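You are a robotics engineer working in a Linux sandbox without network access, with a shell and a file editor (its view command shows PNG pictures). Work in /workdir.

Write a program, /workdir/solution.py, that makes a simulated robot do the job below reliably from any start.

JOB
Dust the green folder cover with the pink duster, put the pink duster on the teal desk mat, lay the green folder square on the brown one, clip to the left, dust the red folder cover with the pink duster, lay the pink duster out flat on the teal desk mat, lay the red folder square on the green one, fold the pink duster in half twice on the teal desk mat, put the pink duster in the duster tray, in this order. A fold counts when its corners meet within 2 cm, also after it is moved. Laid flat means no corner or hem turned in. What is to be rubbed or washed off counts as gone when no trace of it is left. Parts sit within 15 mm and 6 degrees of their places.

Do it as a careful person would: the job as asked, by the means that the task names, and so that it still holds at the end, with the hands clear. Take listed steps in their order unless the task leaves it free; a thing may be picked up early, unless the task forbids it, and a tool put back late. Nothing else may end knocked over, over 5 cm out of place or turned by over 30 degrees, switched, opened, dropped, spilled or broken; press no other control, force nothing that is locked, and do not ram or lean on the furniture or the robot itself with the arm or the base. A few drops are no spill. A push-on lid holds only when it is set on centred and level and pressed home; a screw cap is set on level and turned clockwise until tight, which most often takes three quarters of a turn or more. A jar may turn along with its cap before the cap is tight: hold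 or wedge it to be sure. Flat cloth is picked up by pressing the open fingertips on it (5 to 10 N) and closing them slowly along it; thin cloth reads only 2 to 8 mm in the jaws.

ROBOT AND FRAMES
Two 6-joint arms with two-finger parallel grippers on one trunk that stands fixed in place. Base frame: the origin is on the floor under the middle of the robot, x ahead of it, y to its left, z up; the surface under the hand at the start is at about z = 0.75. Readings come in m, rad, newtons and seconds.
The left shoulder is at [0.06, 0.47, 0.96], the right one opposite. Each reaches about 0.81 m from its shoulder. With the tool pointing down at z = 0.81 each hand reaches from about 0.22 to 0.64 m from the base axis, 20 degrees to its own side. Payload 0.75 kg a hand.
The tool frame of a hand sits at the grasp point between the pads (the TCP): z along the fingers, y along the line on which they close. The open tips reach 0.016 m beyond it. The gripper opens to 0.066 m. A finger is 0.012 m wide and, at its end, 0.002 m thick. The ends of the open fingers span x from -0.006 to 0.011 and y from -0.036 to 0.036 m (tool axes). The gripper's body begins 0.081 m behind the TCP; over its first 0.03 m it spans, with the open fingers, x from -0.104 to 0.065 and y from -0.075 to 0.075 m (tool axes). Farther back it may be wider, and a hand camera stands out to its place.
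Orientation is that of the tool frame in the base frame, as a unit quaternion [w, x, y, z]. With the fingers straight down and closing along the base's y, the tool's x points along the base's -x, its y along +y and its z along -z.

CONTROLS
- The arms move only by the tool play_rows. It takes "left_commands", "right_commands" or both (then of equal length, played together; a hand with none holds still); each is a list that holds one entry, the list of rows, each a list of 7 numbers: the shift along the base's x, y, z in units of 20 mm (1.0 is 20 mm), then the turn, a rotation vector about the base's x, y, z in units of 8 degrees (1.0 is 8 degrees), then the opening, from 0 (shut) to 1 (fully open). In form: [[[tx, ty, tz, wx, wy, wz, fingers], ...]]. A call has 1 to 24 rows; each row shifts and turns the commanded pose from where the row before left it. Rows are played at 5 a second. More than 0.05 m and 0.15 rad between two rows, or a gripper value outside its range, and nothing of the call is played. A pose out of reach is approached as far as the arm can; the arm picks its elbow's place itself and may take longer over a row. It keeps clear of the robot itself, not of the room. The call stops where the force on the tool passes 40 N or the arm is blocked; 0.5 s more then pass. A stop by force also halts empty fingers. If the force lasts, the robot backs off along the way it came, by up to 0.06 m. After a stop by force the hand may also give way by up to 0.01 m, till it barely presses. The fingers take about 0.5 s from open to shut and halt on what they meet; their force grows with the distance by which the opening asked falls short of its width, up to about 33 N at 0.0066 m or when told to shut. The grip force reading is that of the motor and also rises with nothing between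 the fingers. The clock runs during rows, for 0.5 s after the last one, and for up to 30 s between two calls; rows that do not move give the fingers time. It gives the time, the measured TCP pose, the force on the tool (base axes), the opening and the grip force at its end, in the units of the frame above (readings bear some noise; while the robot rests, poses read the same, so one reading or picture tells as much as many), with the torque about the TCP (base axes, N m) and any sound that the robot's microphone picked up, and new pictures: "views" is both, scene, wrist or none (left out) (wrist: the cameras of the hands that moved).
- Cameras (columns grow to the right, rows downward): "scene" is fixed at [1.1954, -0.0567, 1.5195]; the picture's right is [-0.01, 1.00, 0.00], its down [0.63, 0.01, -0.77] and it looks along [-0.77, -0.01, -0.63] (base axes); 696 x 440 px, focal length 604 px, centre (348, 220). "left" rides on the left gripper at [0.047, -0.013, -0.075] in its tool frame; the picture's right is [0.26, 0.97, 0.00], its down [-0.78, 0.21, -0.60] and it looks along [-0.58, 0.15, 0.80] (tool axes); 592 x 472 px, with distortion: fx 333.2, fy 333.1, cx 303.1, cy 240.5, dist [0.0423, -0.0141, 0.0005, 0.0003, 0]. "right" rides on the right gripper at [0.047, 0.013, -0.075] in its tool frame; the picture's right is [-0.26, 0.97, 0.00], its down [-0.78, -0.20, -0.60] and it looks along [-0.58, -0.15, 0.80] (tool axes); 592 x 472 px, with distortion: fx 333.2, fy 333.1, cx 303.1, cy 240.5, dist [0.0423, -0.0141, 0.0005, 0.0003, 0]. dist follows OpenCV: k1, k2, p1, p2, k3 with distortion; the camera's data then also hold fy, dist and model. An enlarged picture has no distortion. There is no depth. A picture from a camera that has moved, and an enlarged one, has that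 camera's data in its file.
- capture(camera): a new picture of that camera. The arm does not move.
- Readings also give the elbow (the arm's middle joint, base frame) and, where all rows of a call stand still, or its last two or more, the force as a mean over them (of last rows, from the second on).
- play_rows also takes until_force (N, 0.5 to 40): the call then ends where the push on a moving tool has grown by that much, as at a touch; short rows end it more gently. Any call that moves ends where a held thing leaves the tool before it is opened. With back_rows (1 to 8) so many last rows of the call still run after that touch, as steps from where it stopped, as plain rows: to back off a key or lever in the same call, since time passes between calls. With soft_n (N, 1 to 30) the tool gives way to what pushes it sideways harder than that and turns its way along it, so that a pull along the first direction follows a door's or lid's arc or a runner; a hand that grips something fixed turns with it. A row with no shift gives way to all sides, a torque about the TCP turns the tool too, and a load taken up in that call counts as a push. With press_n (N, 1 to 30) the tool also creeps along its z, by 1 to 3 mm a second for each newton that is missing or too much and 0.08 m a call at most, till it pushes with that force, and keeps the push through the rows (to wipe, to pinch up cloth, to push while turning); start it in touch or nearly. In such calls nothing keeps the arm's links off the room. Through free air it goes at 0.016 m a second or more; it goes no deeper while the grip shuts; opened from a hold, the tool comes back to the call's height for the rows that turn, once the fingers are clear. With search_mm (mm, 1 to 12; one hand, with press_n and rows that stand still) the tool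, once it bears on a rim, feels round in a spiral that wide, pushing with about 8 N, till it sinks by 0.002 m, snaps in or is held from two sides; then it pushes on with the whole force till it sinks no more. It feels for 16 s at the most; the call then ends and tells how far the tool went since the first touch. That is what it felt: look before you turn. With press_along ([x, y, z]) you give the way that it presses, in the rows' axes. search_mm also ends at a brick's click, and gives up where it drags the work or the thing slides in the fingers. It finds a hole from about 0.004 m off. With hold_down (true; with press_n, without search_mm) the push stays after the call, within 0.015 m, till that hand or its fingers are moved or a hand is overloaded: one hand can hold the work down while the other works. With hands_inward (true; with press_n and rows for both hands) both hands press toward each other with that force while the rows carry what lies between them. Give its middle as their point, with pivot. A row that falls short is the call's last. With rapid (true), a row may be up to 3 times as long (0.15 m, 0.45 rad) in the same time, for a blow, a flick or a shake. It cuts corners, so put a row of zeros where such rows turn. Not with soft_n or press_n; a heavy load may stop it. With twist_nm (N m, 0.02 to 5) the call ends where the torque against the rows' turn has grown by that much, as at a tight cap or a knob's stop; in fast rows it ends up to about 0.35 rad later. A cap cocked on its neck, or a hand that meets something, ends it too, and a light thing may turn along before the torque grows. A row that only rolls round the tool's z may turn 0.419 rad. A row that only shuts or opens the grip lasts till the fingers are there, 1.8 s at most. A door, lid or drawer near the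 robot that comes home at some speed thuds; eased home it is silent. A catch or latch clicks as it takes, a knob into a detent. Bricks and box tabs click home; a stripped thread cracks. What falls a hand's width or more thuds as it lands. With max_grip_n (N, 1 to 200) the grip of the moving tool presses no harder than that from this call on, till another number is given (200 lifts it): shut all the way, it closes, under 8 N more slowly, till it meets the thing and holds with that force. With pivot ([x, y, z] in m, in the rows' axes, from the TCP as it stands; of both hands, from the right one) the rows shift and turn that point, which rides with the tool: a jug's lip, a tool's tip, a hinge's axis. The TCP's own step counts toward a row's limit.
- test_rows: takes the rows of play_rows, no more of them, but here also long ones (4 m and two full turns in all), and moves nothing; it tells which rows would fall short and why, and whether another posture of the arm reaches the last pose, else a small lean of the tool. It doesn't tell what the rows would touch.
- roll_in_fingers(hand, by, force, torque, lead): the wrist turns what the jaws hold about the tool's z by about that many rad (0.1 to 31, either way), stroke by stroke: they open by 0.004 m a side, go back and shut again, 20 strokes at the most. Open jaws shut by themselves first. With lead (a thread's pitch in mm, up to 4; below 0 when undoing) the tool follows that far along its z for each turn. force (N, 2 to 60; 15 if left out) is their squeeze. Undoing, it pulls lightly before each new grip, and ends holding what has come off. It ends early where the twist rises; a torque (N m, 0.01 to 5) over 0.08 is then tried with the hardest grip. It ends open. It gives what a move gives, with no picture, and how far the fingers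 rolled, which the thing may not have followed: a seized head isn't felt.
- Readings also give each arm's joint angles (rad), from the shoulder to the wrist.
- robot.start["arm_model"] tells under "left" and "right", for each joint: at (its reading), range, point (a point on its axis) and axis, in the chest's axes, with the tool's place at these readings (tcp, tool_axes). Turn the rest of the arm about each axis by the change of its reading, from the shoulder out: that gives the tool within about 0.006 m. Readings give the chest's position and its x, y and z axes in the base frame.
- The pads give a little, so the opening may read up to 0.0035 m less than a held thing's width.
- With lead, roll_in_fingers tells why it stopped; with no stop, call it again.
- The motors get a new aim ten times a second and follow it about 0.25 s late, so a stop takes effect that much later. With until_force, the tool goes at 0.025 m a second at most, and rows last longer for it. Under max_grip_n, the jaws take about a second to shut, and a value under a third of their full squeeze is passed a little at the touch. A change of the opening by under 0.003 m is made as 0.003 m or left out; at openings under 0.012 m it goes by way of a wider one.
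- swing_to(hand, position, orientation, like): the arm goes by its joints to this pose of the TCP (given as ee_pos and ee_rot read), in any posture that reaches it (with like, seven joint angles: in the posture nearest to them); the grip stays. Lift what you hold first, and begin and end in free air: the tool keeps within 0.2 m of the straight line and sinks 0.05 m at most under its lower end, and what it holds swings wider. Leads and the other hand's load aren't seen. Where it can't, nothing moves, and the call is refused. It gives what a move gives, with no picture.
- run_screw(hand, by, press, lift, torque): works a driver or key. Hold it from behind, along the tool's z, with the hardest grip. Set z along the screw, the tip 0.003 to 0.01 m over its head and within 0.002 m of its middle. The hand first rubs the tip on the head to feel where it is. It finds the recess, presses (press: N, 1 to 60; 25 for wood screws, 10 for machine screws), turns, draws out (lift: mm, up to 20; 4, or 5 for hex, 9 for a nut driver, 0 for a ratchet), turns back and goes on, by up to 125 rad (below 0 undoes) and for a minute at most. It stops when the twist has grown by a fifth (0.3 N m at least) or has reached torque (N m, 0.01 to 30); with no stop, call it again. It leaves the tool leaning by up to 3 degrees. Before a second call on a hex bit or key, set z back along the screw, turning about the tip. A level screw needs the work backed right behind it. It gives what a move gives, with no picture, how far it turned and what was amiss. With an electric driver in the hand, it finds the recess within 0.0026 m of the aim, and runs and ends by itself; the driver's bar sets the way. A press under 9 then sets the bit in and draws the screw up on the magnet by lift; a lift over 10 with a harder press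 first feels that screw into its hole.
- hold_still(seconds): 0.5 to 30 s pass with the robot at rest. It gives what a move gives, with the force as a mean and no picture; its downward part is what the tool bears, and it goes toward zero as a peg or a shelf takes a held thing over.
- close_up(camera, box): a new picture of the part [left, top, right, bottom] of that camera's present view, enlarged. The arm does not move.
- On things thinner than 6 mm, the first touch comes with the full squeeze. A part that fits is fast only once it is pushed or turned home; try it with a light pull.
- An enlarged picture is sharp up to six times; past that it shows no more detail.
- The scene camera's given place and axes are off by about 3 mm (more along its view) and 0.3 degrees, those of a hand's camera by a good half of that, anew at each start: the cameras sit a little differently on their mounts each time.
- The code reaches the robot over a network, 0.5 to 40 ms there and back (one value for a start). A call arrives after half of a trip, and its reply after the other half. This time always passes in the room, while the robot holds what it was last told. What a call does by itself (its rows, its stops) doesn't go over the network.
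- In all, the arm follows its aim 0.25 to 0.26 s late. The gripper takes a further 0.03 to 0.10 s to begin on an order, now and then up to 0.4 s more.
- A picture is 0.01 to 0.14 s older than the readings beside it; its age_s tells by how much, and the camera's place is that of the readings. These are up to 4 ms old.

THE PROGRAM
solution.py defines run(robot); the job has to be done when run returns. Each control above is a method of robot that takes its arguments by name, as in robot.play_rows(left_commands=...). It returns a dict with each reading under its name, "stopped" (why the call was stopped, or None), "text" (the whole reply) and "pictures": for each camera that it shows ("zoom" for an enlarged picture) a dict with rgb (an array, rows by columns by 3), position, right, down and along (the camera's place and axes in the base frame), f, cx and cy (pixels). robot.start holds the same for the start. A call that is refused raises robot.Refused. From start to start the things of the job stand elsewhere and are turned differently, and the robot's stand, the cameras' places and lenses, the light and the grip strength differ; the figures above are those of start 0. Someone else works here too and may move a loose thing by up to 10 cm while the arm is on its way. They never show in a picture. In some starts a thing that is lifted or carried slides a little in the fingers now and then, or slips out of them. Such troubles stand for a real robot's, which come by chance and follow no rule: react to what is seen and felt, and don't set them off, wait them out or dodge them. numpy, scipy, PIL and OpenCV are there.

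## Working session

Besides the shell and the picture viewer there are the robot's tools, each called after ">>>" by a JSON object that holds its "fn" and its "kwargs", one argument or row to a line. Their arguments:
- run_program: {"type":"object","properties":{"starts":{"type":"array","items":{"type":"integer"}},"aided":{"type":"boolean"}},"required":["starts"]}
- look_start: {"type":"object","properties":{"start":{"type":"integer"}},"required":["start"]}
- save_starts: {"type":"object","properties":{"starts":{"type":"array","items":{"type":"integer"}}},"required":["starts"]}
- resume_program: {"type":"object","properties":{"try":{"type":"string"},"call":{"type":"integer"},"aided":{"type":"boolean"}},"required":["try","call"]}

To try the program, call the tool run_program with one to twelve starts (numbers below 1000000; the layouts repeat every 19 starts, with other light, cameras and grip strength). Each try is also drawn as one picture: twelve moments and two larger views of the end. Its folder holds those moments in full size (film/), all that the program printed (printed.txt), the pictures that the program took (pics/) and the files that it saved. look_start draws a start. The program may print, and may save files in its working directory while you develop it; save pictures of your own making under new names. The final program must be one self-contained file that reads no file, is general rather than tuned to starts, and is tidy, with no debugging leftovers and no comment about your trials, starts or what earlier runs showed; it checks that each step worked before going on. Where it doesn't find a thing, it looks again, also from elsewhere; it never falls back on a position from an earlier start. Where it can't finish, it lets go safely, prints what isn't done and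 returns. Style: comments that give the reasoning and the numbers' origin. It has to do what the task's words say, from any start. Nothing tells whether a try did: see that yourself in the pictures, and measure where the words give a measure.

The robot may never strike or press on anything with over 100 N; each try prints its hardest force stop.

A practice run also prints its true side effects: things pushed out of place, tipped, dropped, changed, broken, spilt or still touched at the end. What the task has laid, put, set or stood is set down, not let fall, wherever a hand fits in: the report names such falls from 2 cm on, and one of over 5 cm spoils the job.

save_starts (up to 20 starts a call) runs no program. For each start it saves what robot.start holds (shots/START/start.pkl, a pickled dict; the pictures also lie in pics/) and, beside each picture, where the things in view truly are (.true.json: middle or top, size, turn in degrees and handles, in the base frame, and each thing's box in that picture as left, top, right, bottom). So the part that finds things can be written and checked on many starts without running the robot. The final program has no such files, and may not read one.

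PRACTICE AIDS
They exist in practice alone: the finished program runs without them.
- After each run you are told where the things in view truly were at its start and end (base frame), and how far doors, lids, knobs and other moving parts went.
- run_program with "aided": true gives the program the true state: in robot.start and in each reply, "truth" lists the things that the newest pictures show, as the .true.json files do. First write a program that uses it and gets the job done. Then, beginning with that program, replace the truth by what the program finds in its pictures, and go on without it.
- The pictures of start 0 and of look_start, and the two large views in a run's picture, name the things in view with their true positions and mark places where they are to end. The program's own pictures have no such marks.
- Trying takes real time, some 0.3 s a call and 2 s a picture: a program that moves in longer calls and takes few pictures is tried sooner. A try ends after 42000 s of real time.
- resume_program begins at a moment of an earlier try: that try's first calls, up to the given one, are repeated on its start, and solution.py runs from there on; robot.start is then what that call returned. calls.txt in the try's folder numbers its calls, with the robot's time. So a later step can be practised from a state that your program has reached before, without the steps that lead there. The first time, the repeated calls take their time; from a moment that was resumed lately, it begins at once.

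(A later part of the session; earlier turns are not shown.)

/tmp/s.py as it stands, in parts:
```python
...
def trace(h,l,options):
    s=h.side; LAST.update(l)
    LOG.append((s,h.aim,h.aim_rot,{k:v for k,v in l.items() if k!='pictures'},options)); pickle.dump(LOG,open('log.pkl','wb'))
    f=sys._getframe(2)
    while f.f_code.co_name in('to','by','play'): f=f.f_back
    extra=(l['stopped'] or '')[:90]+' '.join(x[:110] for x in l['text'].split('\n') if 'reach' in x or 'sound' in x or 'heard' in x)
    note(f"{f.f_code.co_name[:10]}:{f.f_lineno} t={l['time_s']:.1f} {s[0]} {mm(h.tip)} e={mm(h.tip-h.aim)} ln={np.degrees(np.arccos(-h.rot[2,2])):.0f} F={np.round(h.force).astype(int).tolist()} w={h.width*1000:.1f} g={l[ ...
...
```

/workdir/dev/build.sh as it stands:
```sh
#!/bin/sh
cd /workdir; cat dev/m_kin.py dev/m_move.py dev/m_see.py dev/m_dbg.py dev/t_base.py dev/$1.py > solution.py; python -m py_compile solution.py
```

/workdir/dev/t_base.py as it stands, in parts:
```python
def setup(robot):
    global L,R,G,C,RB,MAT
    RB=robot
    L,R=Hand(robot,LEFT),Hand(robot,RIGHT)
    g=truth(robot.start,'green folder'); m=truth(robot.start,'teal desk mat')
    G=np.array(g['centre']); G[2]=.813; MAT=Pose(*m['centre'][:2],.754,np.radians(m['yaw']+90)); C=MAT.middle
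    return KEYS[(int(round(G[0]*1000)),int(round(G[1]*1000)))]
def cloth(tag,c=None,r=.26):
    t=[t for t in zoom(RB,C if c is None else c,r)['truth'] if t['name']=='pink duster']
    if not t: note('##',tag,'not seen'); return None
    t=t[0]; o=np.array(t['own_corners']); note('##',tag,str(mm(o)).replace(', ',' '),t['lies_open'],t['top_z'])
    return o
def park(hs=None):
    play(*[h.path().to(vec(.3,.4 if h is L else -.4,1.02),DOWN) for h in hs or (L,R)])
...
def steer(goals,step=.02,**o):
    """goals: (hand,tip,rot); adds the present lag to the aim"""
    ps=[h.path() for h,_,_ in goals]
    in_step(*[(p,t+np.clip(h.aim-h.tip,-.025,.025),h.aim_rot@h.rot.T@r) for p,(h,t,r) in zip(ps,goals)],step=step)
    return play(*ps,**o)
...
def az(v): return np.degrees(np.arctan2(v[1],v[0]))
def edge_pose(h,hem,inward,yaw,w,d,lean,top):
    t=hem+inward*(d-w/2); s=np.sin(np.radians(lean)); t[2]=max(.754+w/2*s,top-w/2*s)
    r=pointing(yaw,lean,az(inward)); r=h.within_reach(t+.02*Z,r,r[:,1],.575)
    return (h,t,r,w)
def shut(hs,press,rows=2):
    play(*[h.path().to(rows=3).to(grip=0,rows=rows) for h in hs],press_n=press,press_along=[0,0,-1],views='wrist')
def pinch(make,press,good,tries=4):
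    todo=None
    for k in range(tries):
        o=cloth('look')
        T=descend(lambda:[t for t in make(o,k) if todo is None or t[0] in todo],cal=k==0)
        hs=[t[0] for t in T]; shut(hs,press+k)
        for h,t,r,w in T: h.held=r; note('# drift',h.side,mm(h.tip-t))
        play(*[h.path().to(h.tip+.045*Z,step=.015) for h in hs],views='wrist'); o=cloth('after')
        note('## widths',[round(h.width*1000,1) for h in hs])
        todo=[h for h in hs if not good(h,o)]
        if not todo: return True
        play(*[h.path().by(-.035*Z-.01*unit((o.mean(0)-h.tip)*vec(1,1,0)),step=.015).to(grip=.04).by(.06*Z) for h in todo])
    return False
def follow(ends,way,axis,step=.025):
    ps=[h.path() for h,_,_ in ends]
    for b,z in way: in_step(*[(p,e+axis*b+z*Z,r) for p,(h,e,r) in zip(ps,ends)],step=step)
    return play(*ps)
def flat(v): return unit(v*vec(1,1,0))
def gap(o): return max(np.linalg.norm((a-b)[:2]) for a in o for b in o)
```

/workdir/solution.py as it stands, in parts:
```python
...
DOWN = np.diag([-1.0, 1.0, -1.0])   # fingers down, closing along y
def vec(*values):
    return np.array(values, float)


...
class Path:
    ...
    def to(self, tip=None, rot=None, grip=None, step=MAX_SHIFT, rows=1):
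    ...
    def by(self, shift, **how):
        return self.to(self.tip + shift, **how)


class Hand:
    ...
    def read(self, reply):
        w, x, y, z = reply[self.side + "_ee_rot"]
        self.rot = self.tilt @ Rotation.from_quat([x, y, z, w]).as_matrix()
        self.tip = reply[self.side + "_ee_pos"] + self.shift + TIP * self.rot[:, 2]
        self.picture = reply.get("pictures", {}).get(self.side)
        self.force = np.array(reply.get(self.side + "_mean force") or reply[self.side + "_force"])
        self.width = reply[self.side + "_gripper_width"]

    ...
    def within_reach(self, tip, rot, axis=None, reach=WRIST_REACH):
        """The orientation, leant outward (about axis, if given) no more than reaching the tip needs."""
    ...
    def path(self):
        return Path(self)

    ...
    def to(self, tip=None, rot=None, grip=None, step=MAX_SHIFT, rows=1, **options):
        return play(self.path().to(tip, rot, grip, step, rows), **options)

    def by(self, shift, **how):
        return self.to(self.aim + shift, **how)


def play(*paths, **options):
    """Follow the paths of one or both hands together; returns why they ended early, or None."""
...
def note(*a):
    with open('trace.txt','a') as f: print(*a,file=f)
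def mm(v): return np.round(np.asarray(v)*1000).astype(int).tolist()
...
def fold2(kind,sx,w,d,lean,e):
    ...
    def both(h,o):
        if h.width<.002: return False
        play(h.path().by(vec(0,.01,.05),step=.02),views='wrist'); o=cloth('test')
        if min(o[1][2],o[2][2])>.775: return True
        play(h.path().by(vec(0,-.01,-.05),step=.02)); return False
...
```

View /workdir/tmp/a.png

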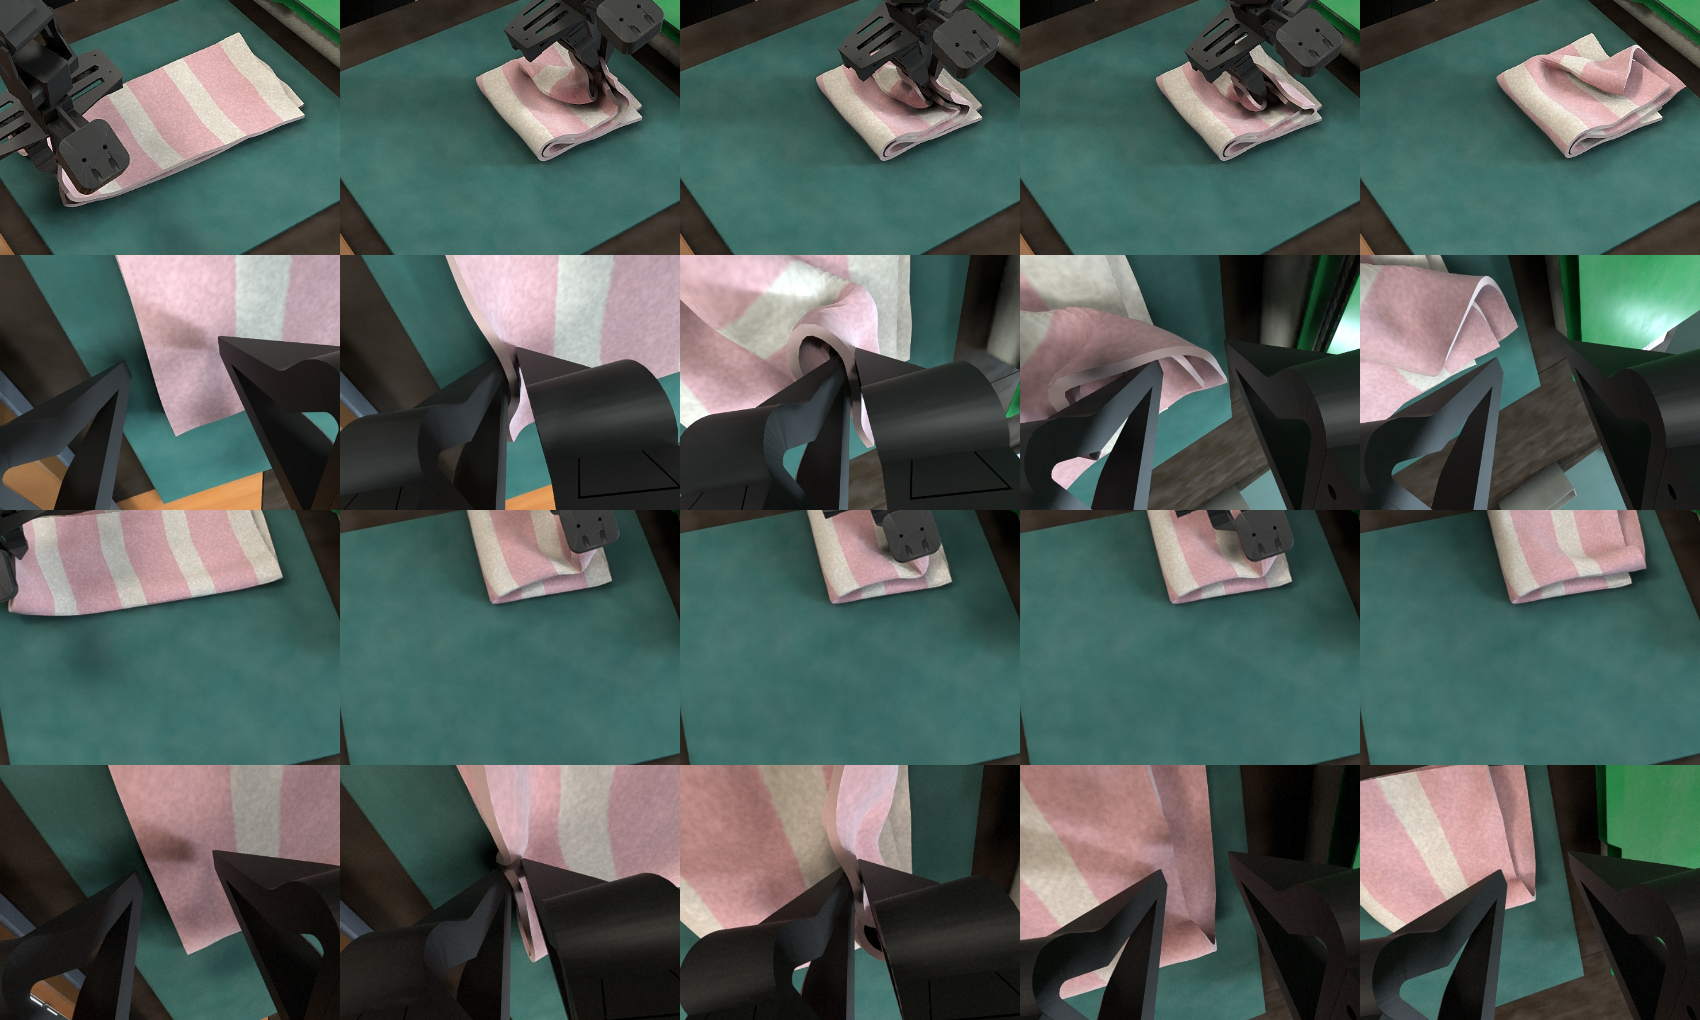

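```bash
cd /workdir
python - <<'E'
s=open('/workdir/dev/t_base.py').read()
s=s.replace('''def shut(hs,press,rows=2):
    play(*[h.path().to(rows=3).to(grip=0,rows=rows) for h in hs],press_n=press,press_along=[0,0,-1],views='wrist')
def pinch(make,press,good,tries=4):''','''def shut(hs,press,follow):
    play(*[h.path().to(rows=3).to(h.aim+h.inward*follow*h.grip/2,grip=0,rows=3 if follow else 2) for h in hs],press_n=press,press_along=[0,0,-1],views='wrist')
def pinch(make,press,good,follow=0,tries=4):''')
s=s.replace("shut(hs,press+k)","shut(hs,press+k,follow); cloth('shut')").replace("h.path().to(h.tip+.045*Z,step=.015)","h.path().to(h.tip+.045*Z+.012*h.inward,step=.015)")
s=s.replace("    t=hem+inward*(d-w/2);","    h.inward=inward; t=hem+inward*(d-w/2);")
open('/workdir/dev/t_base.py','w').write(s)
E
cat > dev/t9.py <<'E'
S=.02
def place(goal,tag):
    o=cloth('over'+tag); steer([(h,t+.012*Z,r) for h,t,r in goal(o)],.012)
    T=goal(o); steer(T,.008,views='wrist'); cloth('down'+tag)
    for h,t,r in T: note('# off',h.side,mm(h.tip-t))
def fold1(w,d,lean,fo,pre):
    def near(o,k):
        left=flat(o[0]-o[1]); ahead=np.cross(left,Z)
        return [edge_pose(h,c-g*left*S,ahead,az(ahead)-g*90,w+.004*k,d+.004*k,lean,.760) for h,c,g in((L,o[0],1),(R,o[1],-1))]
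    if not pinch(near,6,lambda h,o:h.width>.0015,fo): return None
    n=.27-d; span=.297-2*S
    x0=C[0]-.085; ends=[(L,vec(x0,C[1]-.015+span/2+.002,.757),L.held),(R,vec(x0,C[1]-.015-span/2-.002,.757),R.held)]
    follow(ends,[(.02,.14),(.02,n+.07),(-.04,n+.06)],X,.035)
    follow(ends,[(-.04,n+.025),(0,n),(.54*n,.72*n),(.78*n,.44*n),(.82*n,.32*n)],X); cloth('flipped')
    follow(ends,[(.55*n,.4*n),(d+.04,.075),(d+.008,.045)],X)
    def goal(o):
        left=flat(o[3]-o[2]); ahead=np.cross(left,Z); mid=(o[3]+o[2])/2
        return [(h,vec(*(c+ahead*(d-.009)+left*pre+g*left*(span/2-np.linalg.norm(c-mid)))[:2],.767),h.held) for h,c,g in((L,o[3],1),(R,o[2],-1))]
    place(goal,'1')
    play(*[h.path().to(h.aim-X*w/2,grip=w,rows=4).by(.09*Z,step=.025).to(grip=.066) for h in(L,R)],views='wrist'); o=cloth('fold1')
    note('## gaps1',mm(o[0]-o[3]),mm(o[1]-o[2])); park([L]); return True
def fold2(w,d,lean,e,fo,zr,sweep):
    def end(o,k):
        left=flat(o[0]+o[3]-o[1]-o[2]); ahead=np.cross(left,Z); c=(o[1]+o[2])/2
        return [edge_pose(R,c+ahead*e,left,az(ahead),w+.004*k,d+.004*k,lean,.766)]
    def both(h,o):
        if h.width<.002: return False
        play(h.path().by(vec(0,.03,.05),step=.02),views='wrist'); o=cloth('test')
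        if min(o[1][2],o[2][2])>.775: return True
        play(h.path().by(vec(0,-.03,-.05),step=.02)); return False
    if not pinch(end,8,both,fo): return False
    o=cloth('strip'); c=(o[0]+o[3])/2; r=R.within_reach(vec(R.aim[0],c[1]-.02,.80),DOWN,Y,.58); ends=[(R,vec(c[0]+e,c[1],.76),r)]
    follow(ends,[(-.18,.14),(-.12,.14),(-d-.03,.1),(-d-.015,zr+.035)],Y)
    def goal(o):
        left=flat(o[0]+o[3]-o[1]-o[2]); left=flat(left+10*Y); ahead=np.cross(left,Z)
        return [(R,vec(*((o[0]+o[3])/2-left*(d+.004+.25*(zr-.02))+ahead*e)[:2],.76+zr),r)]
    place(goal,'2')
    play(R.path().to(R.aim+Y*.018,grip=.04,rows=3),views='wrist'); cloth('opened')
    if sweep: play(R.path().by(Y*(d+.012)+.004*Z,step=.012),views='wrist')
    play(R.path().by(.09*Z,step=.025).to(grip=.066),views='wrist'); park([R]); o=cloth('fold2')
    note('## gaps2',mm(o-o.mean(0)),mm(gap(o))); return mm(gap(o))
def carry(w,d,lean,e,fo):
    def end(o,k):
        c=o.mean(0); c[1]=o[:,1].max()
        return [edge_pose(L,c+X*e,-Y,0,w+.004*k,d+.004*k,lean,.778)]
    def both(h,o):
        if h.width<.002: return False
        play(h.path().by(vec(0,-.03,.05),step=.02),views='wrist'); o=cloth('test')
        if o[:,2].min()>.785: return True
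        play(h.path().by(vec(0,.03,-.05),step=.02)); return False
    if not pinch(end,9,both,fo,3): return False
    play(L.path().by(vec(0,-.03,.15),step=.025)); cloth('hang',C+.1*Z,.3)
    n=.15-d; ends=[(L,G+vec(0,.055,.018),L.held)]
    follow(ends,[(-n-.035,n+.06)],Y,.035); cloth('hang',G+.08*Z)
    follow(ends,[(-n-.035,n+.025),(-n-.01,n),(-.46*n-.012,.69*n),(-.18*n-.01,.37*n),(-.04*n-.006,.145*n)],Y,.02); steer(ends,.008,views='wrist'); cloth('laid',G,.2)
    play(L.path().to(L.aim+Y*w/2,grip=w,rows=4).by(.09*Z,step=.025),views='wrist'); park([L]); o=cloth('end',G,.2)
    note('## gaps3',mm(o-o.mean(0)),mm(gap(o))); return mm(gap(o))
def run(robot):
    s=setup(robot); B=(.032,.023,9)
    V={0:(B+(0,.007),(.04,.028,15,.065,1,.022,1),(.055,.04,20,.05,1)),
       1:(B+(0,.007),(.04,.028,15,.075,1.4,.045,1),(.05,.035,27,.065,1)),
       2:(B+(1,.007),(.036,.024,20,.065,1,.045,0),(.06,.045,18,.035,1)),
       16:(B+(1,.007),(.045,.033,14,.065,1.4,.022,0),(.045,.03,30,.05,1)),
       5:(B+(.5,.012),(.036,.024,15,.055,.7,.033,1),(.055,.04,20,.065,.5)),
       9:(B+(.5,.012),(.04,.028,20,.075,1,.033,1),(.05,.035,22,.035,1.4)),
       10:(B+(0,.007),(.04,.028,15,.065,1.4,.022,1),(.05,.035,22,.05,1)),
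       13:(B+(0,.012),(.04,.028,15,.065,1,.033,1),(.055,.04,20,.05,1.4))}
    a,b,c=V[s]; park()
    g=fold1(*a) and fold2(*b); print(g, g and carry(*c))
E
dev/build.sh t9; cp solution.py /tmp/keep.py; sed -i 's/>.775: return True/>.7: return True/; s/>.785: return True/>.7: return True/' solution.py; python dev/fake.py 13 10 2>/dev/null; cp /tmp/keep.py solution.py
```

```text
396 396
13 t 80
395 395
10 t 78
```

>>> {"fn": "run_program", "kwargs": {
  "starts": [0,1,2,5,9,10,13,16],
  "aided": true
}}

```text
start 0: the program ran to its end; ended at 83 s after 69 calls; force stops 0; side effects: none; picture: runs/011_start0/film.png
truly, at the start (base frame, m): pink duster middle [0.499, -0.087, 0.759], its own corners [[0.365, 0.058, 0.758], [0.364, -0.234, 0.757], [0.633, -0.233, 0.757], [0.633, 0.045, 0.757]], 99% lying open; green folder cover middle [0.439, 0.236, 0.812], turned to -0.0 degrees (shut 0.0, open 182.0); teal desk mat top [0.499, -0.087, 0.754], turned -90.0 degrees; green folder middle [0.444, 0.249, 0.806], turned -92.0 degrees; red folder cover middle [0.44, 0.264, 0.798], turned to -0.0 degrees (shut 0.0, open 182.0); red folder middle [0.446, 0.277, 0.792], turned -93.0 degrees; teal desk mat middle [0.499, -0.087, 0.752], turned -90.0 degrees
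truly, at the end (base frame, m): pink duster middle [0.443, 0.249, 0.826], its own corners [[0.395, 0.324, 0.822], [0.406, 0.34, 0.831], [0.4, 0.323, 0.836], [0.388, 0.323, 0.818]], 27% lying open; green folder cover middle [0.439, 0.236, 0.812], turned to -0.0 degrees (shut 0.0, open 182.0); teal desk mat top [0.499, -0.087, 0.754], turned -90.0 degrees; green folder middle [0.444, 0.249, 0.806], turned -92.0 degrees; red folder cover middle [0.44, 0.264, 0.798], turned to -0.0 degrees (shut 0.0, open 182.0); red folder middle [0.446, 0.277, 0.792], turned -93.0 degrees; brown folder cover middle [0.475, -0.439, 0.777], turned to -0.0 degrees (shut 0.0, open 182.0); brown folder middle [0.48, -0.425, 0.771], turned -89.0 degrees; grey folder cover middle [0.475, -0.439, 0.763], turned to -0.0 degrees (shut 0.0, open 182.0); grey folder middle [0.48, -0.425, 0.757], turned -90.0 degrees
truly, parts that move: green folder cover turns from 0 (shut) to 182 (open) degrees: -0 at the start, -0 to -0 on the way, -0 at the end; red folder cover turns from 0 (shut) to 182 (open) degrees: -0 at the start, -0 to -0 on the way, -0 at the end; brown folder cover turns from 0 (shut) to 182 (open) degrees: -0 at the start, -0 to -0 on the way, -0 at the end; grey folder cover turns from 0 (shut) to 182 (open) degrees: -0 at the start, -0 to -0 on the way, -0 at the end; stationery drawer slides from 0 (shut) to 270 (open) mm: 0 at the start, 0 to 0 on the way, 0 at the end
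19 25

start 1: the program ran to its end; ended at 100 s after 93 calls; force stops 0; side effects: none; picture: runs/011_start1/film.png
truly, at the start (base frame, m): pink duster middle [0.489, -0.089, 0.759], its own corners [[0.357, 0.059, 0.758], [0.351, -0.233, 0.757], [0.62, -0.237, 0.757], [0.625, 0.042, 0.757]], 98% lying open; green folder cover middle [0.44, 0.258, 0.812], turned to -0.0 degrees (shut 0.0, open 182.0); teal desk mat top [0.489, -0.088, 0.754], turned -91.0 degrees; green folder middle [0.444, 0.271, 0.806], turned -86.0 degrees; red folder cover middle [0.439, 0.286, 0.798], turned to -0.0 degrees (shut 0.0, open 182.0); red folder middle [0.443, 0.299, 0.792], turned -87.0 degrees; duster tray middle [0.444, 0.284, 0.767], turned -87.0 degrees; teal desk mat middle [0.489, -0.088, 0.752], turned -91.0 degrees
truly, at the end (base frame, m): pink duster middle [0.425, 0.277, 0.827], its own corners [[0.355, 0.367, 0.816], [0.383, 0.366, 0.826], [0.346, 0.226, 0.834], [0.418, 0.313, 0.815]], 31% lying open; green folder cover middle [0.445, 0.264, 0.812], turned to -0.0 degrees (shut 0.0, open 182.0); teal desk mat top [0.489, -0.088, 0.754], turned -91.0 degrees; green folder middle [0.448, 0.278, 0.806], turned -83.0 degrees; red folder cover middle [0.442, 0.292, 0.798], turned to -0.0 degrees (shut 0.0, open 182.0); red folder middle [0.445, 0.306, 0.792], turned -84.0 degrees; duster tray middle [0.447, 0.291, 0.767], turned -85.0 degrees; brown folder cover middle [0.475, -0.439, 0.777], turned to -0.0 degrees (shut 0.0, open 182.0); brown folder middle [0.48, -0.425, 0.771], turned -89.0 degrees; grey folder cover middle [0.475, -0.439, 0.763], turned to -0.0 degrees (shut 0.0, open 182.0); grey folder middle [0.48, -0.425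, 0.757], turned -90.0 degrees
truly, parts that move: green folder cover turns from 0 (shut) to 182 (open) degrees: -0 at the start, -0 to -0 on the way, -0 at the end; red folder cover turns from 0 (shut) to 182 (open) degrees: -0 at the start, -0 to -0 on the way, -0 at the end; brown folder cover turns from 0 (shut) to 182 (open) degrees: -0 at the start, -0 to -0 on the way, -0 at the end; grey folder cover turns from 0 (shut) to 182 (open) degrees: -0 at the start, -0 to -0 on the way, -0 at the end
31 145

start 2: the program ran to its end; ended at 97 s after 92 calls; force stops 0; side effects: none; picture: runs/011_start2/film.png
truly, at the start (base frame, m): pink duster middle [0.48, -0.085, 0.759], its own corners [[0.346, 0.06, 0.758], [0.345, -0.232, 0.757], [0.614, -0.231, 0.757], [0.614, 0.047, 0.757]], 98% lying open; green folder cover middle [0.458, 0.258, 0.812], turned to -0.0 degrees (shut 0.0, open 182.0); teal desk mat top [0.48, -0.085, 0.754], turned -90.0 degrees; green folder middle [0.463, 0.272, 0.806], turned -89.0 degrees; red folder cover middle [0.458, 0.286, 0.798], turned to -0.0 degrees (shut 0.0, open 182.0); red folder middle [0.463, 0.3, 0.792], turned -90.0 degrees; teal desk mat middle [0.48, -0.085, 0.752], turned -90.0 degrees; stationery drawer middle [0.414, 0.0, 0.637], slid to 0.0 (shut 0.0, open 0.27); duster tray middle [0.463, 0.284, 0.767], turned -90.0 degrees
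truly, at the end (base frame, m): pink duster middle [0.449, 0.253, 0.826], its own corners [[0.429, 0.345, 0.834], [0.443, 0.355, 0.846], [0.35, 0.179, 0.816], [0.392, 0.355, 0.819]], 34% lying open; green folder cover middle [0.458, 0.258, 0.812], turned to -0.0 degrees (shut 0.0, open 182.0); teal desk mat top [0.481, -0.08, 0.754], turned -90.0 degrees; green folder middle [0.463, 0.272, 0.806], turned -89.0 degrees; red folder cover middle [0.458, 0.286, 0.798], turned to -0.0 degrees (shut 0.0, open 182.0); red folder middle [0.463, 0.3, 0.792], turned -90.0 degrees; brown folder cover middle [0.475, -0.439, 0.777], turned to -0.0 degrees (shut 0.0, open 182.0); brown folder middle [0.48, -0.425, 0.771], turned -89.0 degrees; grey folder cover middle [0.475, -0.439, 0.763], turned to -0.0 degrees (shut 0.0, open 182.0); grey folder middle [0.48, -0.425, 0.757], turned -90.0 degrees; duster tray middle [0.463, 0.284, 0.767], turned -90.0 degrees; teal desk mat middle [0.481, -0.08, 0.752], turned -90.0 degrees
truly, parts that move: green folder cover turns from 0 (shut) to 182 (open) degrees: -0 at the start, -0 to -0 on the way, -0 at the end; red folder cover turns from 0 (shut) to 182 (open) degrees: -0 at the start, -0 to -0 on the way, -0 at the end; stationery drawer slides from 0 (shut) to 270 (open) mm: 0 at the start, 0 to 0 on the way, 0 at the end; brown folder cover turns from 0 (shut) to 182 (open) degrees: -0 at the start, -0 to -0 on the way, -0 at the end; grey folder cover turns from 0 (shut) to 182 (open) degrees: -0 at the start, -0 to -0 on the way, -0 at the end
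37 199

start 5: the program ran to its end; ended at 120 s after 112 calls; force stops 0; side effects: none; picture: runs/011_start5/film.png
truly, at the start (base frame, m): pink duster middle [0.47, -0.14, 0.759], its own corners [[0.334, 0.003, 0.758], [0.337, -0.288, 0.757], [0.606, -0.283, 0.757], [0.602, -0.005, 0.757]], 99% lying open; green folder cover middle [0.395, 0.174, 0.812], turned to -0.0 degrees (shut 0.0, open 182.0); teal desk mat top [0.47, -0.14, 0.754], turned -89.0 degrees; green folder middle [0.399, 0.188, 0.806], turned -90.0 degrees; red folder cover middle [0.395, 0.202, 0.798], turned to -0.0 degrees (shut 0.0, open 182.0); red folder middle [0.4, 0.216, 0.792], turned -91.0 degrees; teal desk mat middle [0.47, -0.14, 0.752], turned -89.0 degrees; duster tray middle [0.4, 0.2, 0.767], turned -91.0 degrees; stationery drawer middle [0.364, -0.05, 0.637], slid to 0.0 (shut 0.0, open 0.27)
truly, at the end (base frame, m): pink duster middle [0.403, -0.332, 0.78], its own corners [[0.296, -0.334, 0.772], [0.396, -0.38, 0.786], [0.317, -0.31, 0.78], [0.414, -0.446, 0.781]], 24% lying open; green folder cover middle [0.395, 0.174, 0.812], turned to -0.0 degrees (shut 0.0, open 182.0); teal desk mat top [0.47, -0.139, 0.754], turned -89.0 degrees; green folder middle [0.399, 0.188, 0.806], turned -90.0 degrees; red folder cover middle [0.395, 0.202, 0.798], turned to -0.0 degrees (shut 0.0, open 182.0); red folder middle [0.4, 0.216, 0.792], turned -91.0 degrees; teal desk mat middle [0.47, -0.139, 0.752], turned -89.0 degrees; brown folder middle [0.431, -0.48, 0.771], turned -88.0 degrees; grey folder middle [0.43, -0.476, 0.757], turned -90.0 degrees; brown folder cover middle [0.427, -0.494, 0.777], turned to -0.0 degrees (shut 0.0, open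 182.0); grey folder cover middle [0.425, -0.489, 0.763], turned to -0.0 degrees (shut 0.0, open 182.0)
truly, parts that move: green folder cover turns from 0 (shut) to 182 (open) degrees: -0 at the start, -0 to -0 on the way, -0 at the end; red folder cover turns from 0 (shut) to 182 (open) degrees: -0 at the start, -0 to -0 on the way, -0 at the end; stationery drawer slides from 0 (shut) to 270 (open) mm: 0 at the start, 0 to 0 on the way, 0 at the end; brown folder cover turns from 0 (shut) to 182 (open) degrees: -0 at the start, -0 to -0 on the way, -0 at the end; grey folder cover turns from 0 (shut) to 182 (open) degrees: -0 at the start, -0 to -0 on the way, -0 at the end
167 False

start 9: the program ran to its end; ended at 88 s after 81 calls; force stops 0; side effects: none; picture: runs/011_start9/film.png
truly, at the start (base frame, m): pink duster middle [0.449, -0.194, 0.759], its own corners [[0.31, -0.054, 0.758], [0.319, -0.345, 0.757], [0.588, -0.335, 0.757], [0.578, -0.057, 0.757]], 98% lying open; green folder cover middle [0.447, 0.15, 0.812], turned to -0.0 degrees (shut 0.0, open 182.0); teal desk mat top [0.449, -0.194, 0.754], turned -88.0 degrees; green folder middle [0.451, 0.164, 0.806], turned -85.0 degrees; red folder cover middle [0.445, 0.178, 0.798], turned to -0.0 degrees (shut 0.0, open 182.0); red folder middle [0.448, 0.192, 0.792], turned -86.0 degrees; teal desk mat middle [0.449, -0.194, 0.752], turned -88.0 degrees
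truly, at the end (base frame, m): pink duster middle [0.454, 0.178, 0.828], its own corners [[0.409, 0.263, 0.824], [0.402, 0.213, 0.833], [0.409, 0.234, 0.828], [0.398, 0.256, 0.816]], 26% lying open; green folder cover middle [0.447, 0.157, 0.812], turned to -0.0 degrees (shut 0.0, open 182.0); teal desk mat top [0.449, -0.194, 0.754], turned -88.0 degrees; green folder middle [0.45, 0.171, 0.806], turned -84.0 degrees; red folder cover middle [0.445, 0.182, 0.798], turned to -0.0 degrees (shut 0.0, open 182.0); red folder middle [0.448, 0.195, 0.792], turned -85.0 degrees; brown folder middle [0.43, -0.525, 0.771], turned -89.0 degrees; brown folder cover middle [0.425, -0.539, 0.777], turned to -0.0 degrees (shut 0.0, open 182.0); grey folder middle [0.43, -0.525, 0.757], turned -90.0 degrees; grey folder cover middle [0.425, -0.539, 0.763], turned to -0.0 degrees (shut 0.0, open 182.0); duster tray middle [0.449, 0.18, 0.767], turned -85.0 degrees; teal desk mat middle [0.449, -0.194, 0.752], turned -88.0 degrees
truly, parts that move: green folder cover turns from 0 (shut) to 182 (open) degrees: -0 at the start, -0 to -0 on the way, -0 at the end; red folder cover turns from 0 (shut) to 182 (open) degrees: -0 at the start, -0 to -0 on the way, -0 at the end; brown folder cover turns from 0 (shut) to 182 (open) degrees: -0 at the start, -0 to -0 on the way, -0 at the end; grey folder cover turns from 0 (shut) to 182 (open) degrees: -0 at the start, -0 to -0 on the way, -0 at the end
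17 50

start 10: the program ran to its end; ended at 116 s after 105 calls; force stops 0; side effects: none; picture: runs/011_start10/film.png
truly, at the start (base frame, m): pink duster middle [0.444, -0.244, 0.759], its own corners [[0.304, -0.105, 0.758], [0.316, -0.396, 0.757], [0.585, -0.383, 0.757], [0.572, -0.105, 0.757]], 99% lying open; green folder cover middle [0.381, 0.088, 0.812], turned to -0.0 degrees (shut 0.0, open 182.0); teal desk mat top [0.444, -0.243, 0.754], turned -88.0 degrees; green folder middle [0.385, 0.102, 0.806], turned -89.0 degrees; red folder cover middle [0.381, 0.116, 0.798], turned to -0.0 degrees (shut 0.0, open 182.0); red folder middle [0.385, 0.13, 0.792], turned -90.0 degrees; duster tray middle [0.385, 0.114, 0.767], turned -90.0 degrees; teal desk mat middle [0.444, -0.243, 0.752], turned -88.0 degrees; index card middle [0.66, 0.17, 0.751], turned -87.0 degrees
truly, at the end (base frame, m): pink duster middle [0.385, 0.062, 0.823], its own corners [[0.336, 0.175, 0.816], [0.373, 0.199, 0.828], [0.299, -0.016, 0.822], [0.281, 0.013, 0.816]], 36% lying open; green folder cover middle [0.381, 0.091, 0.812], turned to -0.0 degrees (shut 0.0, open 182.0); teal desk mat top [0.446, -0.236, 0.754], turned -88.0 degrees; green folder middle [0.385, 0.105, 0.806], turned -90.0 degrees; red folder cover middle [0.381, 0.118, 0.798], turned to -0.0 degrees (shut 0.0, open 182.0); red folder middle [0.386, 0.131, 0.792], turned -91.0 degrees; brown folder middle [0.43, -0.575, 0.771], turned -89.0 degrees; brown folder cover middle [0.425, -0.589, 0.777], turned to -0.0 degrees (shut 0.0, open 182.0); grey folder middle [0.43, -0.575, 0.757], turned -90.0 degrees; teal desk mat middle [0.446, -0.236, 0.752], turned -88.0 degrees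; duster tray middle [0.385, 0.116, 0.767], turned -91.0 degrees
truly, parts that move: green folder cover turns from 0 (shut) to 182 (open) degrees: -0 at the start, -0 to -0 on the way, -0 at the end; red folder cover turns from 0 (shut) to 182 (open) degrees: -0 at the start, -0 to -0 on the way, -0 at the end; brown folder cover turns from 0 (shut) to 182 (open) degrees: -0 at the start, -0 to -0 on the way, -0 at the end; stationery drawer slides from 0 (shut) to 270 (open) mm: 0 at the start, 0 to 0 on the way, 0 at the end
26 227

start 13: the program ran to its end; ended at 94 s after 85 calls; force stops 0; side effects: duster is still touched; picture: runs/011_start13/film.png
truly, at the start (base frame, m): pink duster middle [0.555, -0.09, 0.759], its own corners [[0.417, 0.052, 0.758], [0.425, -0.24, 0.757], [0.694, -0.231, 0.757], [0.685, 0.047, 0.757]], 98% lying open; green folder cover middle [0.494, 0.242, 0.812], turned to -0.0 degrees (shut 0.0, open 182.0); teal desk mat top [0.556, -0.089, 0.754], turned -88.0 degrees; green folder middle [0.499, 0.256, 0.806], turned -90.0 degrees; red folder cover middle [0.494, 0.27, 0.798], turned to -0.0 degrees (shut 0.0, open 182.0); red folder middle [0.499, 0.284, 0.792], turned -91.0 degrees; teal desk mat middle [0.556, -0.089, 0.752], turned -88.0 degrees; duster tray middle [0.499, 0.268, 0.767], turned -91.0 degrees; stationery drawer middle [0.464, 0.0, 0.637], slid to 0.0 (shut 0.0, open 0.27)
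truly, at the end (base frame, m): pink duster middle [0.536, -0.061, 0.771], its own corners [[0.515, 0.027, 0.803], [0.539, 0.007, 0.798], [0.509, -0.014, 0.791], [0.523, 0.018, 0.757]], 27% lying open; green folder cover middle [0.494, 0.242, 0.812], turned to -0.0 degrees (shut 0.0, open 182.0); teal desk mat top [0.556, -0.089, 0.754], turned -88.0 degrees; green folder middle [0.499, 0.256, 0.806], turned -90.0 degrees; red folder cover middle [0.494, 0.27, 0.798], turned to -0.0 degrees (shut 0.0, open 182.0); red folder middle [0.499, 0.284, 0.792], turned -91.0 degrees; teal desk mat middle [0.556, -0.089, 0.752], turned -88.0 degrees; stationery drawer middle [0.464, 0.0, 0.637], slid to 0.0 (shut 0.0, open 0.27); duster tray middle [0.499, 0.268, 0.767], turned -91.0 degrees; brown folder cover middle [0.525, -0.439, 0.777], turned to -0.0 degrees (shut 0.0, open 182.0); brown folder middle [0.53, -0.426, 0.771], turned -89.0 degrees; grey folder cover middle [0.525, -0.439, 0.763], turned to -0.0 degrees (shut 0.0, open 182.0); grey folder middle [0.53, -0.426, 0.757], turned -90.0 degrees; index card middle [0.76, 0.32, 0.751], turned -87.0 degrees
truly, parts that move: green folder cover turns from 0 (shut) to 182 (open) degrees: -0 at the start, -0 to -0 on the way, -0 at the end; red folder cover turns from 0 (shut) to 182 (open) degrees: -0 at the start, -0 to -0 on the way, -0 at the end; stationery drawer slides from 0 (shut) to 270 (open) mm: 0 at the start, 0 to 0 on the way, 0 at the end; brown folder cover turns from 0 (shut) to 182 (open) degrees: -0 at the start, -0 to -0 on the way, -0 at the end; grey folder cover turns from 0 (shut) to 182 (open) degrees: -0 at the start, -0 to -0 on the way, -0 at the end
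34 False

start 16: the program ran to its end; ended at 77 s after 68 calls; force stops 0; side effects: none; picture: runs/011_start16/film.png
truly, at the start (base frame, m): pink duster middle [0.479, -0.088, 0.759], its own corners [[0.344, 0.056, 0.758], [0.346, -0.236, 0.757], [0.615, -0.231, 0.757], [0.612, 0.047, 0.757]], 100% lying open; green folder cover middle [0.419, 0.259, 0.812], turned to -0.0 degrees (shut 0.0, open 182.0); teal desk mat top [0.479, -0.087, 0.754], turned -89.0 degrees; green folder middle [0.424, 0.273, 0.806], turned -89.0 degrees; red folder cover middle [0.419, 0.287, 0.798], turned to -0.0 degrees (shut 0.0, open 182.0); red folder middle [0.424, 0.301, 0.792], turned -90.0 degrees; duster tray middle [0.424, 0.285, 0.767], turned -90.0 degrees; teal desk mat middle [0.479, -0.087, 0.752], turned -89.0 degrees; index card middle [0.66, 0.32, 0.751], turned -87.0 degrees
truly, at the end (base frame, m): pink duster middle [0.413, 0.265, 0.828], its own corners [[0.38, 0.352, 0.822], [0.371, 0.345, 0.834], [0.367, 0.331, 0.834], [0.376, 0.351, 0.816]], 25% lying open; green folder cover middle [0.419, 0.259, 0.812], turned to -0.0 degrees (shut 0.0, open 182.0); teal desk mat top [0.479, -0.087, 0.754], turned -89.0 degrees; green folder middle [0.424, 0.273, 0.806], turned -89.0 degrees; red folder cover middle [0.419, 0.287, 0.798], turned to -0.0 degrees (shut 0.0, open 182.0); red folder middle [0.424, 0.301, 0.792], turned -90.0 degrees; brown folder cover middle [0.425, -0.439, 0.777], turned to -0.0 degrees (shut 0.0, open 182.0); brown folder middle [0.43, -0.425, 0.771], turned -89.0 degrees; grey folder cover middle [0.425, -0.439, 0.763], turned to -0.0 degrees (shut 0.0, open 182.0); grey folder middle [0.43, -0.425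, 0.757], turned -90.0 degrees; duster tray middle [0.424, 0.285, 0.767], turned -90.0 degrees
truly, parts that move: green folder cover turns from 0 (shut) to 182 (open) degrees: -0 at the start, -0 to -0 on the way, -0 at the end; red folder cover turns from 0 (shut) to 182 (open) degrees: -0 at the start, -0 to -0 on the way, -0 at the end; brown folder cover turns from 0 (shut) to 182 (open) degrees: -0 at the start, -0 to -0 on the way, -0 at the end; grey folder cover turns from 0 (shut) to 182 (open) degrees: -0 at the start, -0 to -0 on the way, -0 at the end
25 25
```

```bash
cd /workdir
cat > dev/rel.py <<'E'
import sys,re,json,numpy as np
# per start: tag, corner 3 position, c0-c3, c1-c2, c2-c3 (xy, mm)
run=sys.argv[1]; keep=sys.argv[2].split(',')
for s in sys.argv[3:]:
    out=[]
    for l in open(f'/workdir/runs/{run}_start{s}/trace.txt'):
        m=re.match(r'## (\w+) (\[\[.*\]\]) ',l)
        if m and not m[1].startswith('gaps') and m[1] in keep:
            o=np.array(json.loads(m[2].replace(' ',','))); f=lambda v:'%d,%d'%tuple(v[:2])
            out.append(f"{m[1]} 03:{f(o[0]-o[3])} 12:{f(o[1]-o[2])}"+(f" 23:{f(o[2]-o[3])}" if abs(o[2,1]-o[3,1])<120 else f" y3:{o[3,1]}")+(' z'+','.join(str(z-754) for z in o[:,2]) if m[1] in('test','fold2') else ''))
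        elif l.startswith('## widths'): out.append('w'+l[10:].strip())
        elif l.startswith('# drift'): out.append('dr'+l[8]+l[l.index('['):].strip().replace(' ',''))
        if m and m[1] in('fold1','fold2'): out.append('\n   ')
    print('==',s,' | '.join(out))
E
python dev/rel.py 011 fold1,test,strip,fold2,end 0 1 2 5 9 10 13 16
```

```text
== 0 drl[-2,-1,4] | drr[2,-1,3] | w[2.4, 2.9] | fold1 03:7,7 12:-3,6 y3:41 | 
    | drr[9,7,2] | w[5.5] | test 03:6,0 12:-5,1 y3:41 z13,88,83,7 | strip 03:6,0 12:-5,1 y3:41 | fold2 03:5,0 12:1,19 23:10,-12 z9,20,24,3 | 
    | drl[9,-18,-3] | w[8.4] | test 03:5,-7 12:5,6 23:12,-18 z91,113,104,81 | end 03:7,1 12:6,17 23:12,0
== 1 drl[-2,-2,1] | drr[6,-1,2] | w[2.4, 2.4] | fold1 03:3,7 12:-6,11 y3:39 | 
    | drr[5,14,4] | w[6.4] | test 03:3,7 12:-8,10 y3:39 z11,95,93,5 | strip 03:3,7 12:-7,10 y3:39 | fold2 03:3,7 12:-1,12 23:27,4 z10,18,24,5 | 
    | drl[15,-14,1] | w[2.4] | test 03:3,7 12:7,18 23:34,-44 z11,92,89,5 | drl[11,-20,-1] | w[6.4] | test 03:16,-24 12:5,10 23:37,-45 z72,88,83,5 | drl[14,-22,-6] | w[7.2] | test 03:16,1 12:5,26 23:26,-51 z47,72,79,39 | end 03:-63,54 12:37,140 23:-72,-87
== 2 drl[8,-9,2] | drr[1,1,-2] | w[3.4, 2.5] | fold1 03:13,10 12:0,5 y3:20 | 
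    | drr[1,-6,-4] | w[2.5] | test 03:17,-3 12:2,22 y3:22 z29,72,5,3 | drr[2,-2,-5] | w[2.5] | test 03:16,-10 12:11,17 y3:23 z30,78,5,3 | drr[12,10,2] | w[4.2] | test 03:15,-15 12:7,12 y3:24 z32,74,56,3 | strip 03:15,-15 12:7,11 y3:24 | fold2 03:15,-13 12:16,29 23:8,-36 z28,42,43,3 | 
    | drl[11,-21,-4] | w[9.2] | test 03:24,-33 12:24,20 23:10,-48 z92,103,93,70 | end 03:37,-10 12:93,176 y3:355
== 5 drl[1,0,-4] | drr[1,1,2] | w[2.8, 2.4] | fold1 03:-121,-18 12:0,-89 23:-104,-16 | 
    | drr[7,7,1] | w[3.8] | test 03:-131,-9 12:14,-47 23:-113,-10 z7,50,7,2 | drr[5,0,0] | w[5.8] | test 03:-129,1 12:34,-53 23:-112,-5 z16,43,15,3 | drr[9,10,3] | w[7.7] | test 03:-125,13 12:54,-49 23:-111,5 z14,41,18,3 | drr[10,12,4] | w[8.3] | test 03:-132,19 12:68,-36 23:-114,6 z30,39,48,3 | strip 03:-131,17 12:68,-36 23:-114,6 | fold2 03:-118,112 12:79,-70 y3:-446 z18,32,26,27 | 
    | drl[-11,59,151] | w[0.0] | drl[-7,58,171] | w[0.0] | drl[-4,63,164] | w[0.0]
== 9 drl[8,-6,5] | drr[1,0,-1] | w[2.4, 3.4] | fold1 03:8,18 12:-11,17 y3:-75 | 
    | drr[3,7,1] | w[5.4] | test 03:8,15 12:-10,3 y3:-75 z9,94,97,5 | strip 03:8,15 12:-10,3 y3:-75 | fold2 03:7,15 12:-3,3 23:9,6 z7,17,22,3 | 
    | drl[13,-33,-1] | w[6.8] | test 03:29,-41 12:-7,4 23:24,-58 z55,65,72,3 | drl[16,-34,-2] | w[7.1] | test 03:-8,-11 12:-1,-7 23:-12,-32 z52,37,45,40 | end 03:11,7 12:-7,-21 23:11,-22
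== 10 drl[-1,-2,4] | drr[-2,-1,-1] | w[2.5, 2.5] | fold1 03:30,3 12:5,4 y3:-126 | 
    | drr[4,9,-3] | w[2.9] | test 03:29,2 12:8,34 y3:-126 z10,81,5,3 | drr[1,-6,-6] | w[4.3] | test 03:23,-9 12:9,2 y3:-124 z12,78,59,3 | strip 03:23,-9 12:9,2 y3:-124 | fold2 03:24,-9 12:10,23 23:16,-19 z9,24,24,3 | 
    | drl[13,-24,-1] | w[2.9] | test 03:19,-11 12:17,17 23:16,-62 z9,78,72,3 | drl[10,-24,-3] | w[6.8] | test 03:3,-21 12:17,15 23:-13,-36 z38,60,47,20 | drl[1,-11,0] | w[5.4] | test 03:3,-20 12:20,28 23:-16,-46 z68,87,70,53 | end 03:55,162 12:74,215 23:18,-29
== 13 drl[-2,-1,1] | drr[2,0,0] | w[3.2, 3.2] | fold1 03:6,14 12:-1,12 y3:39 | 
    | drr[6,8,-2] | w[4.6] | test 03:7,9 12:-1,26 y3:40 z10,82,75,5 | strip 03:7,9 12:-1,26 y3:40 | fold2 03:6,9 12:7,14 23:17,10 z9,14,25,5 | 
    | drl[9,-29,-3] | w[4.9] | test 03:15,11 12:7,5 23:29,-40 z8,85,79,5 | drl[18,-25,-4] | w[6.3] | test 03:32,-25 12:10,4 23:19,-53 z55,71,32,3 | drl[18,-32,-4] | w[8.6] | test 03:-22,-25 12:29,12 23:-26,-52 z65,73,57,3
== 16 drl[10,-7,1] | drr[6,0,4] | w[2.6, 3.4] | fold1 03:2,5 12:-2,4 y3:34 | 
    | drr[6,12,2] | w[5.8] | test 03:2,2 12:-7,6 y3:35 z11,102,96,4 | strip 03:2,2 12:-7,5 y3:35 | fold2 03:2,2 12:1,19 23:-4,-22 z9,19,23,3 | 
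    | drl[9,-18,-3] | w[6.4] | test 03:2,-7 12:6,8 23:-7,-22 z72,76,65,66 | end 03:4,1 12:4,14 23:-9,-20
```

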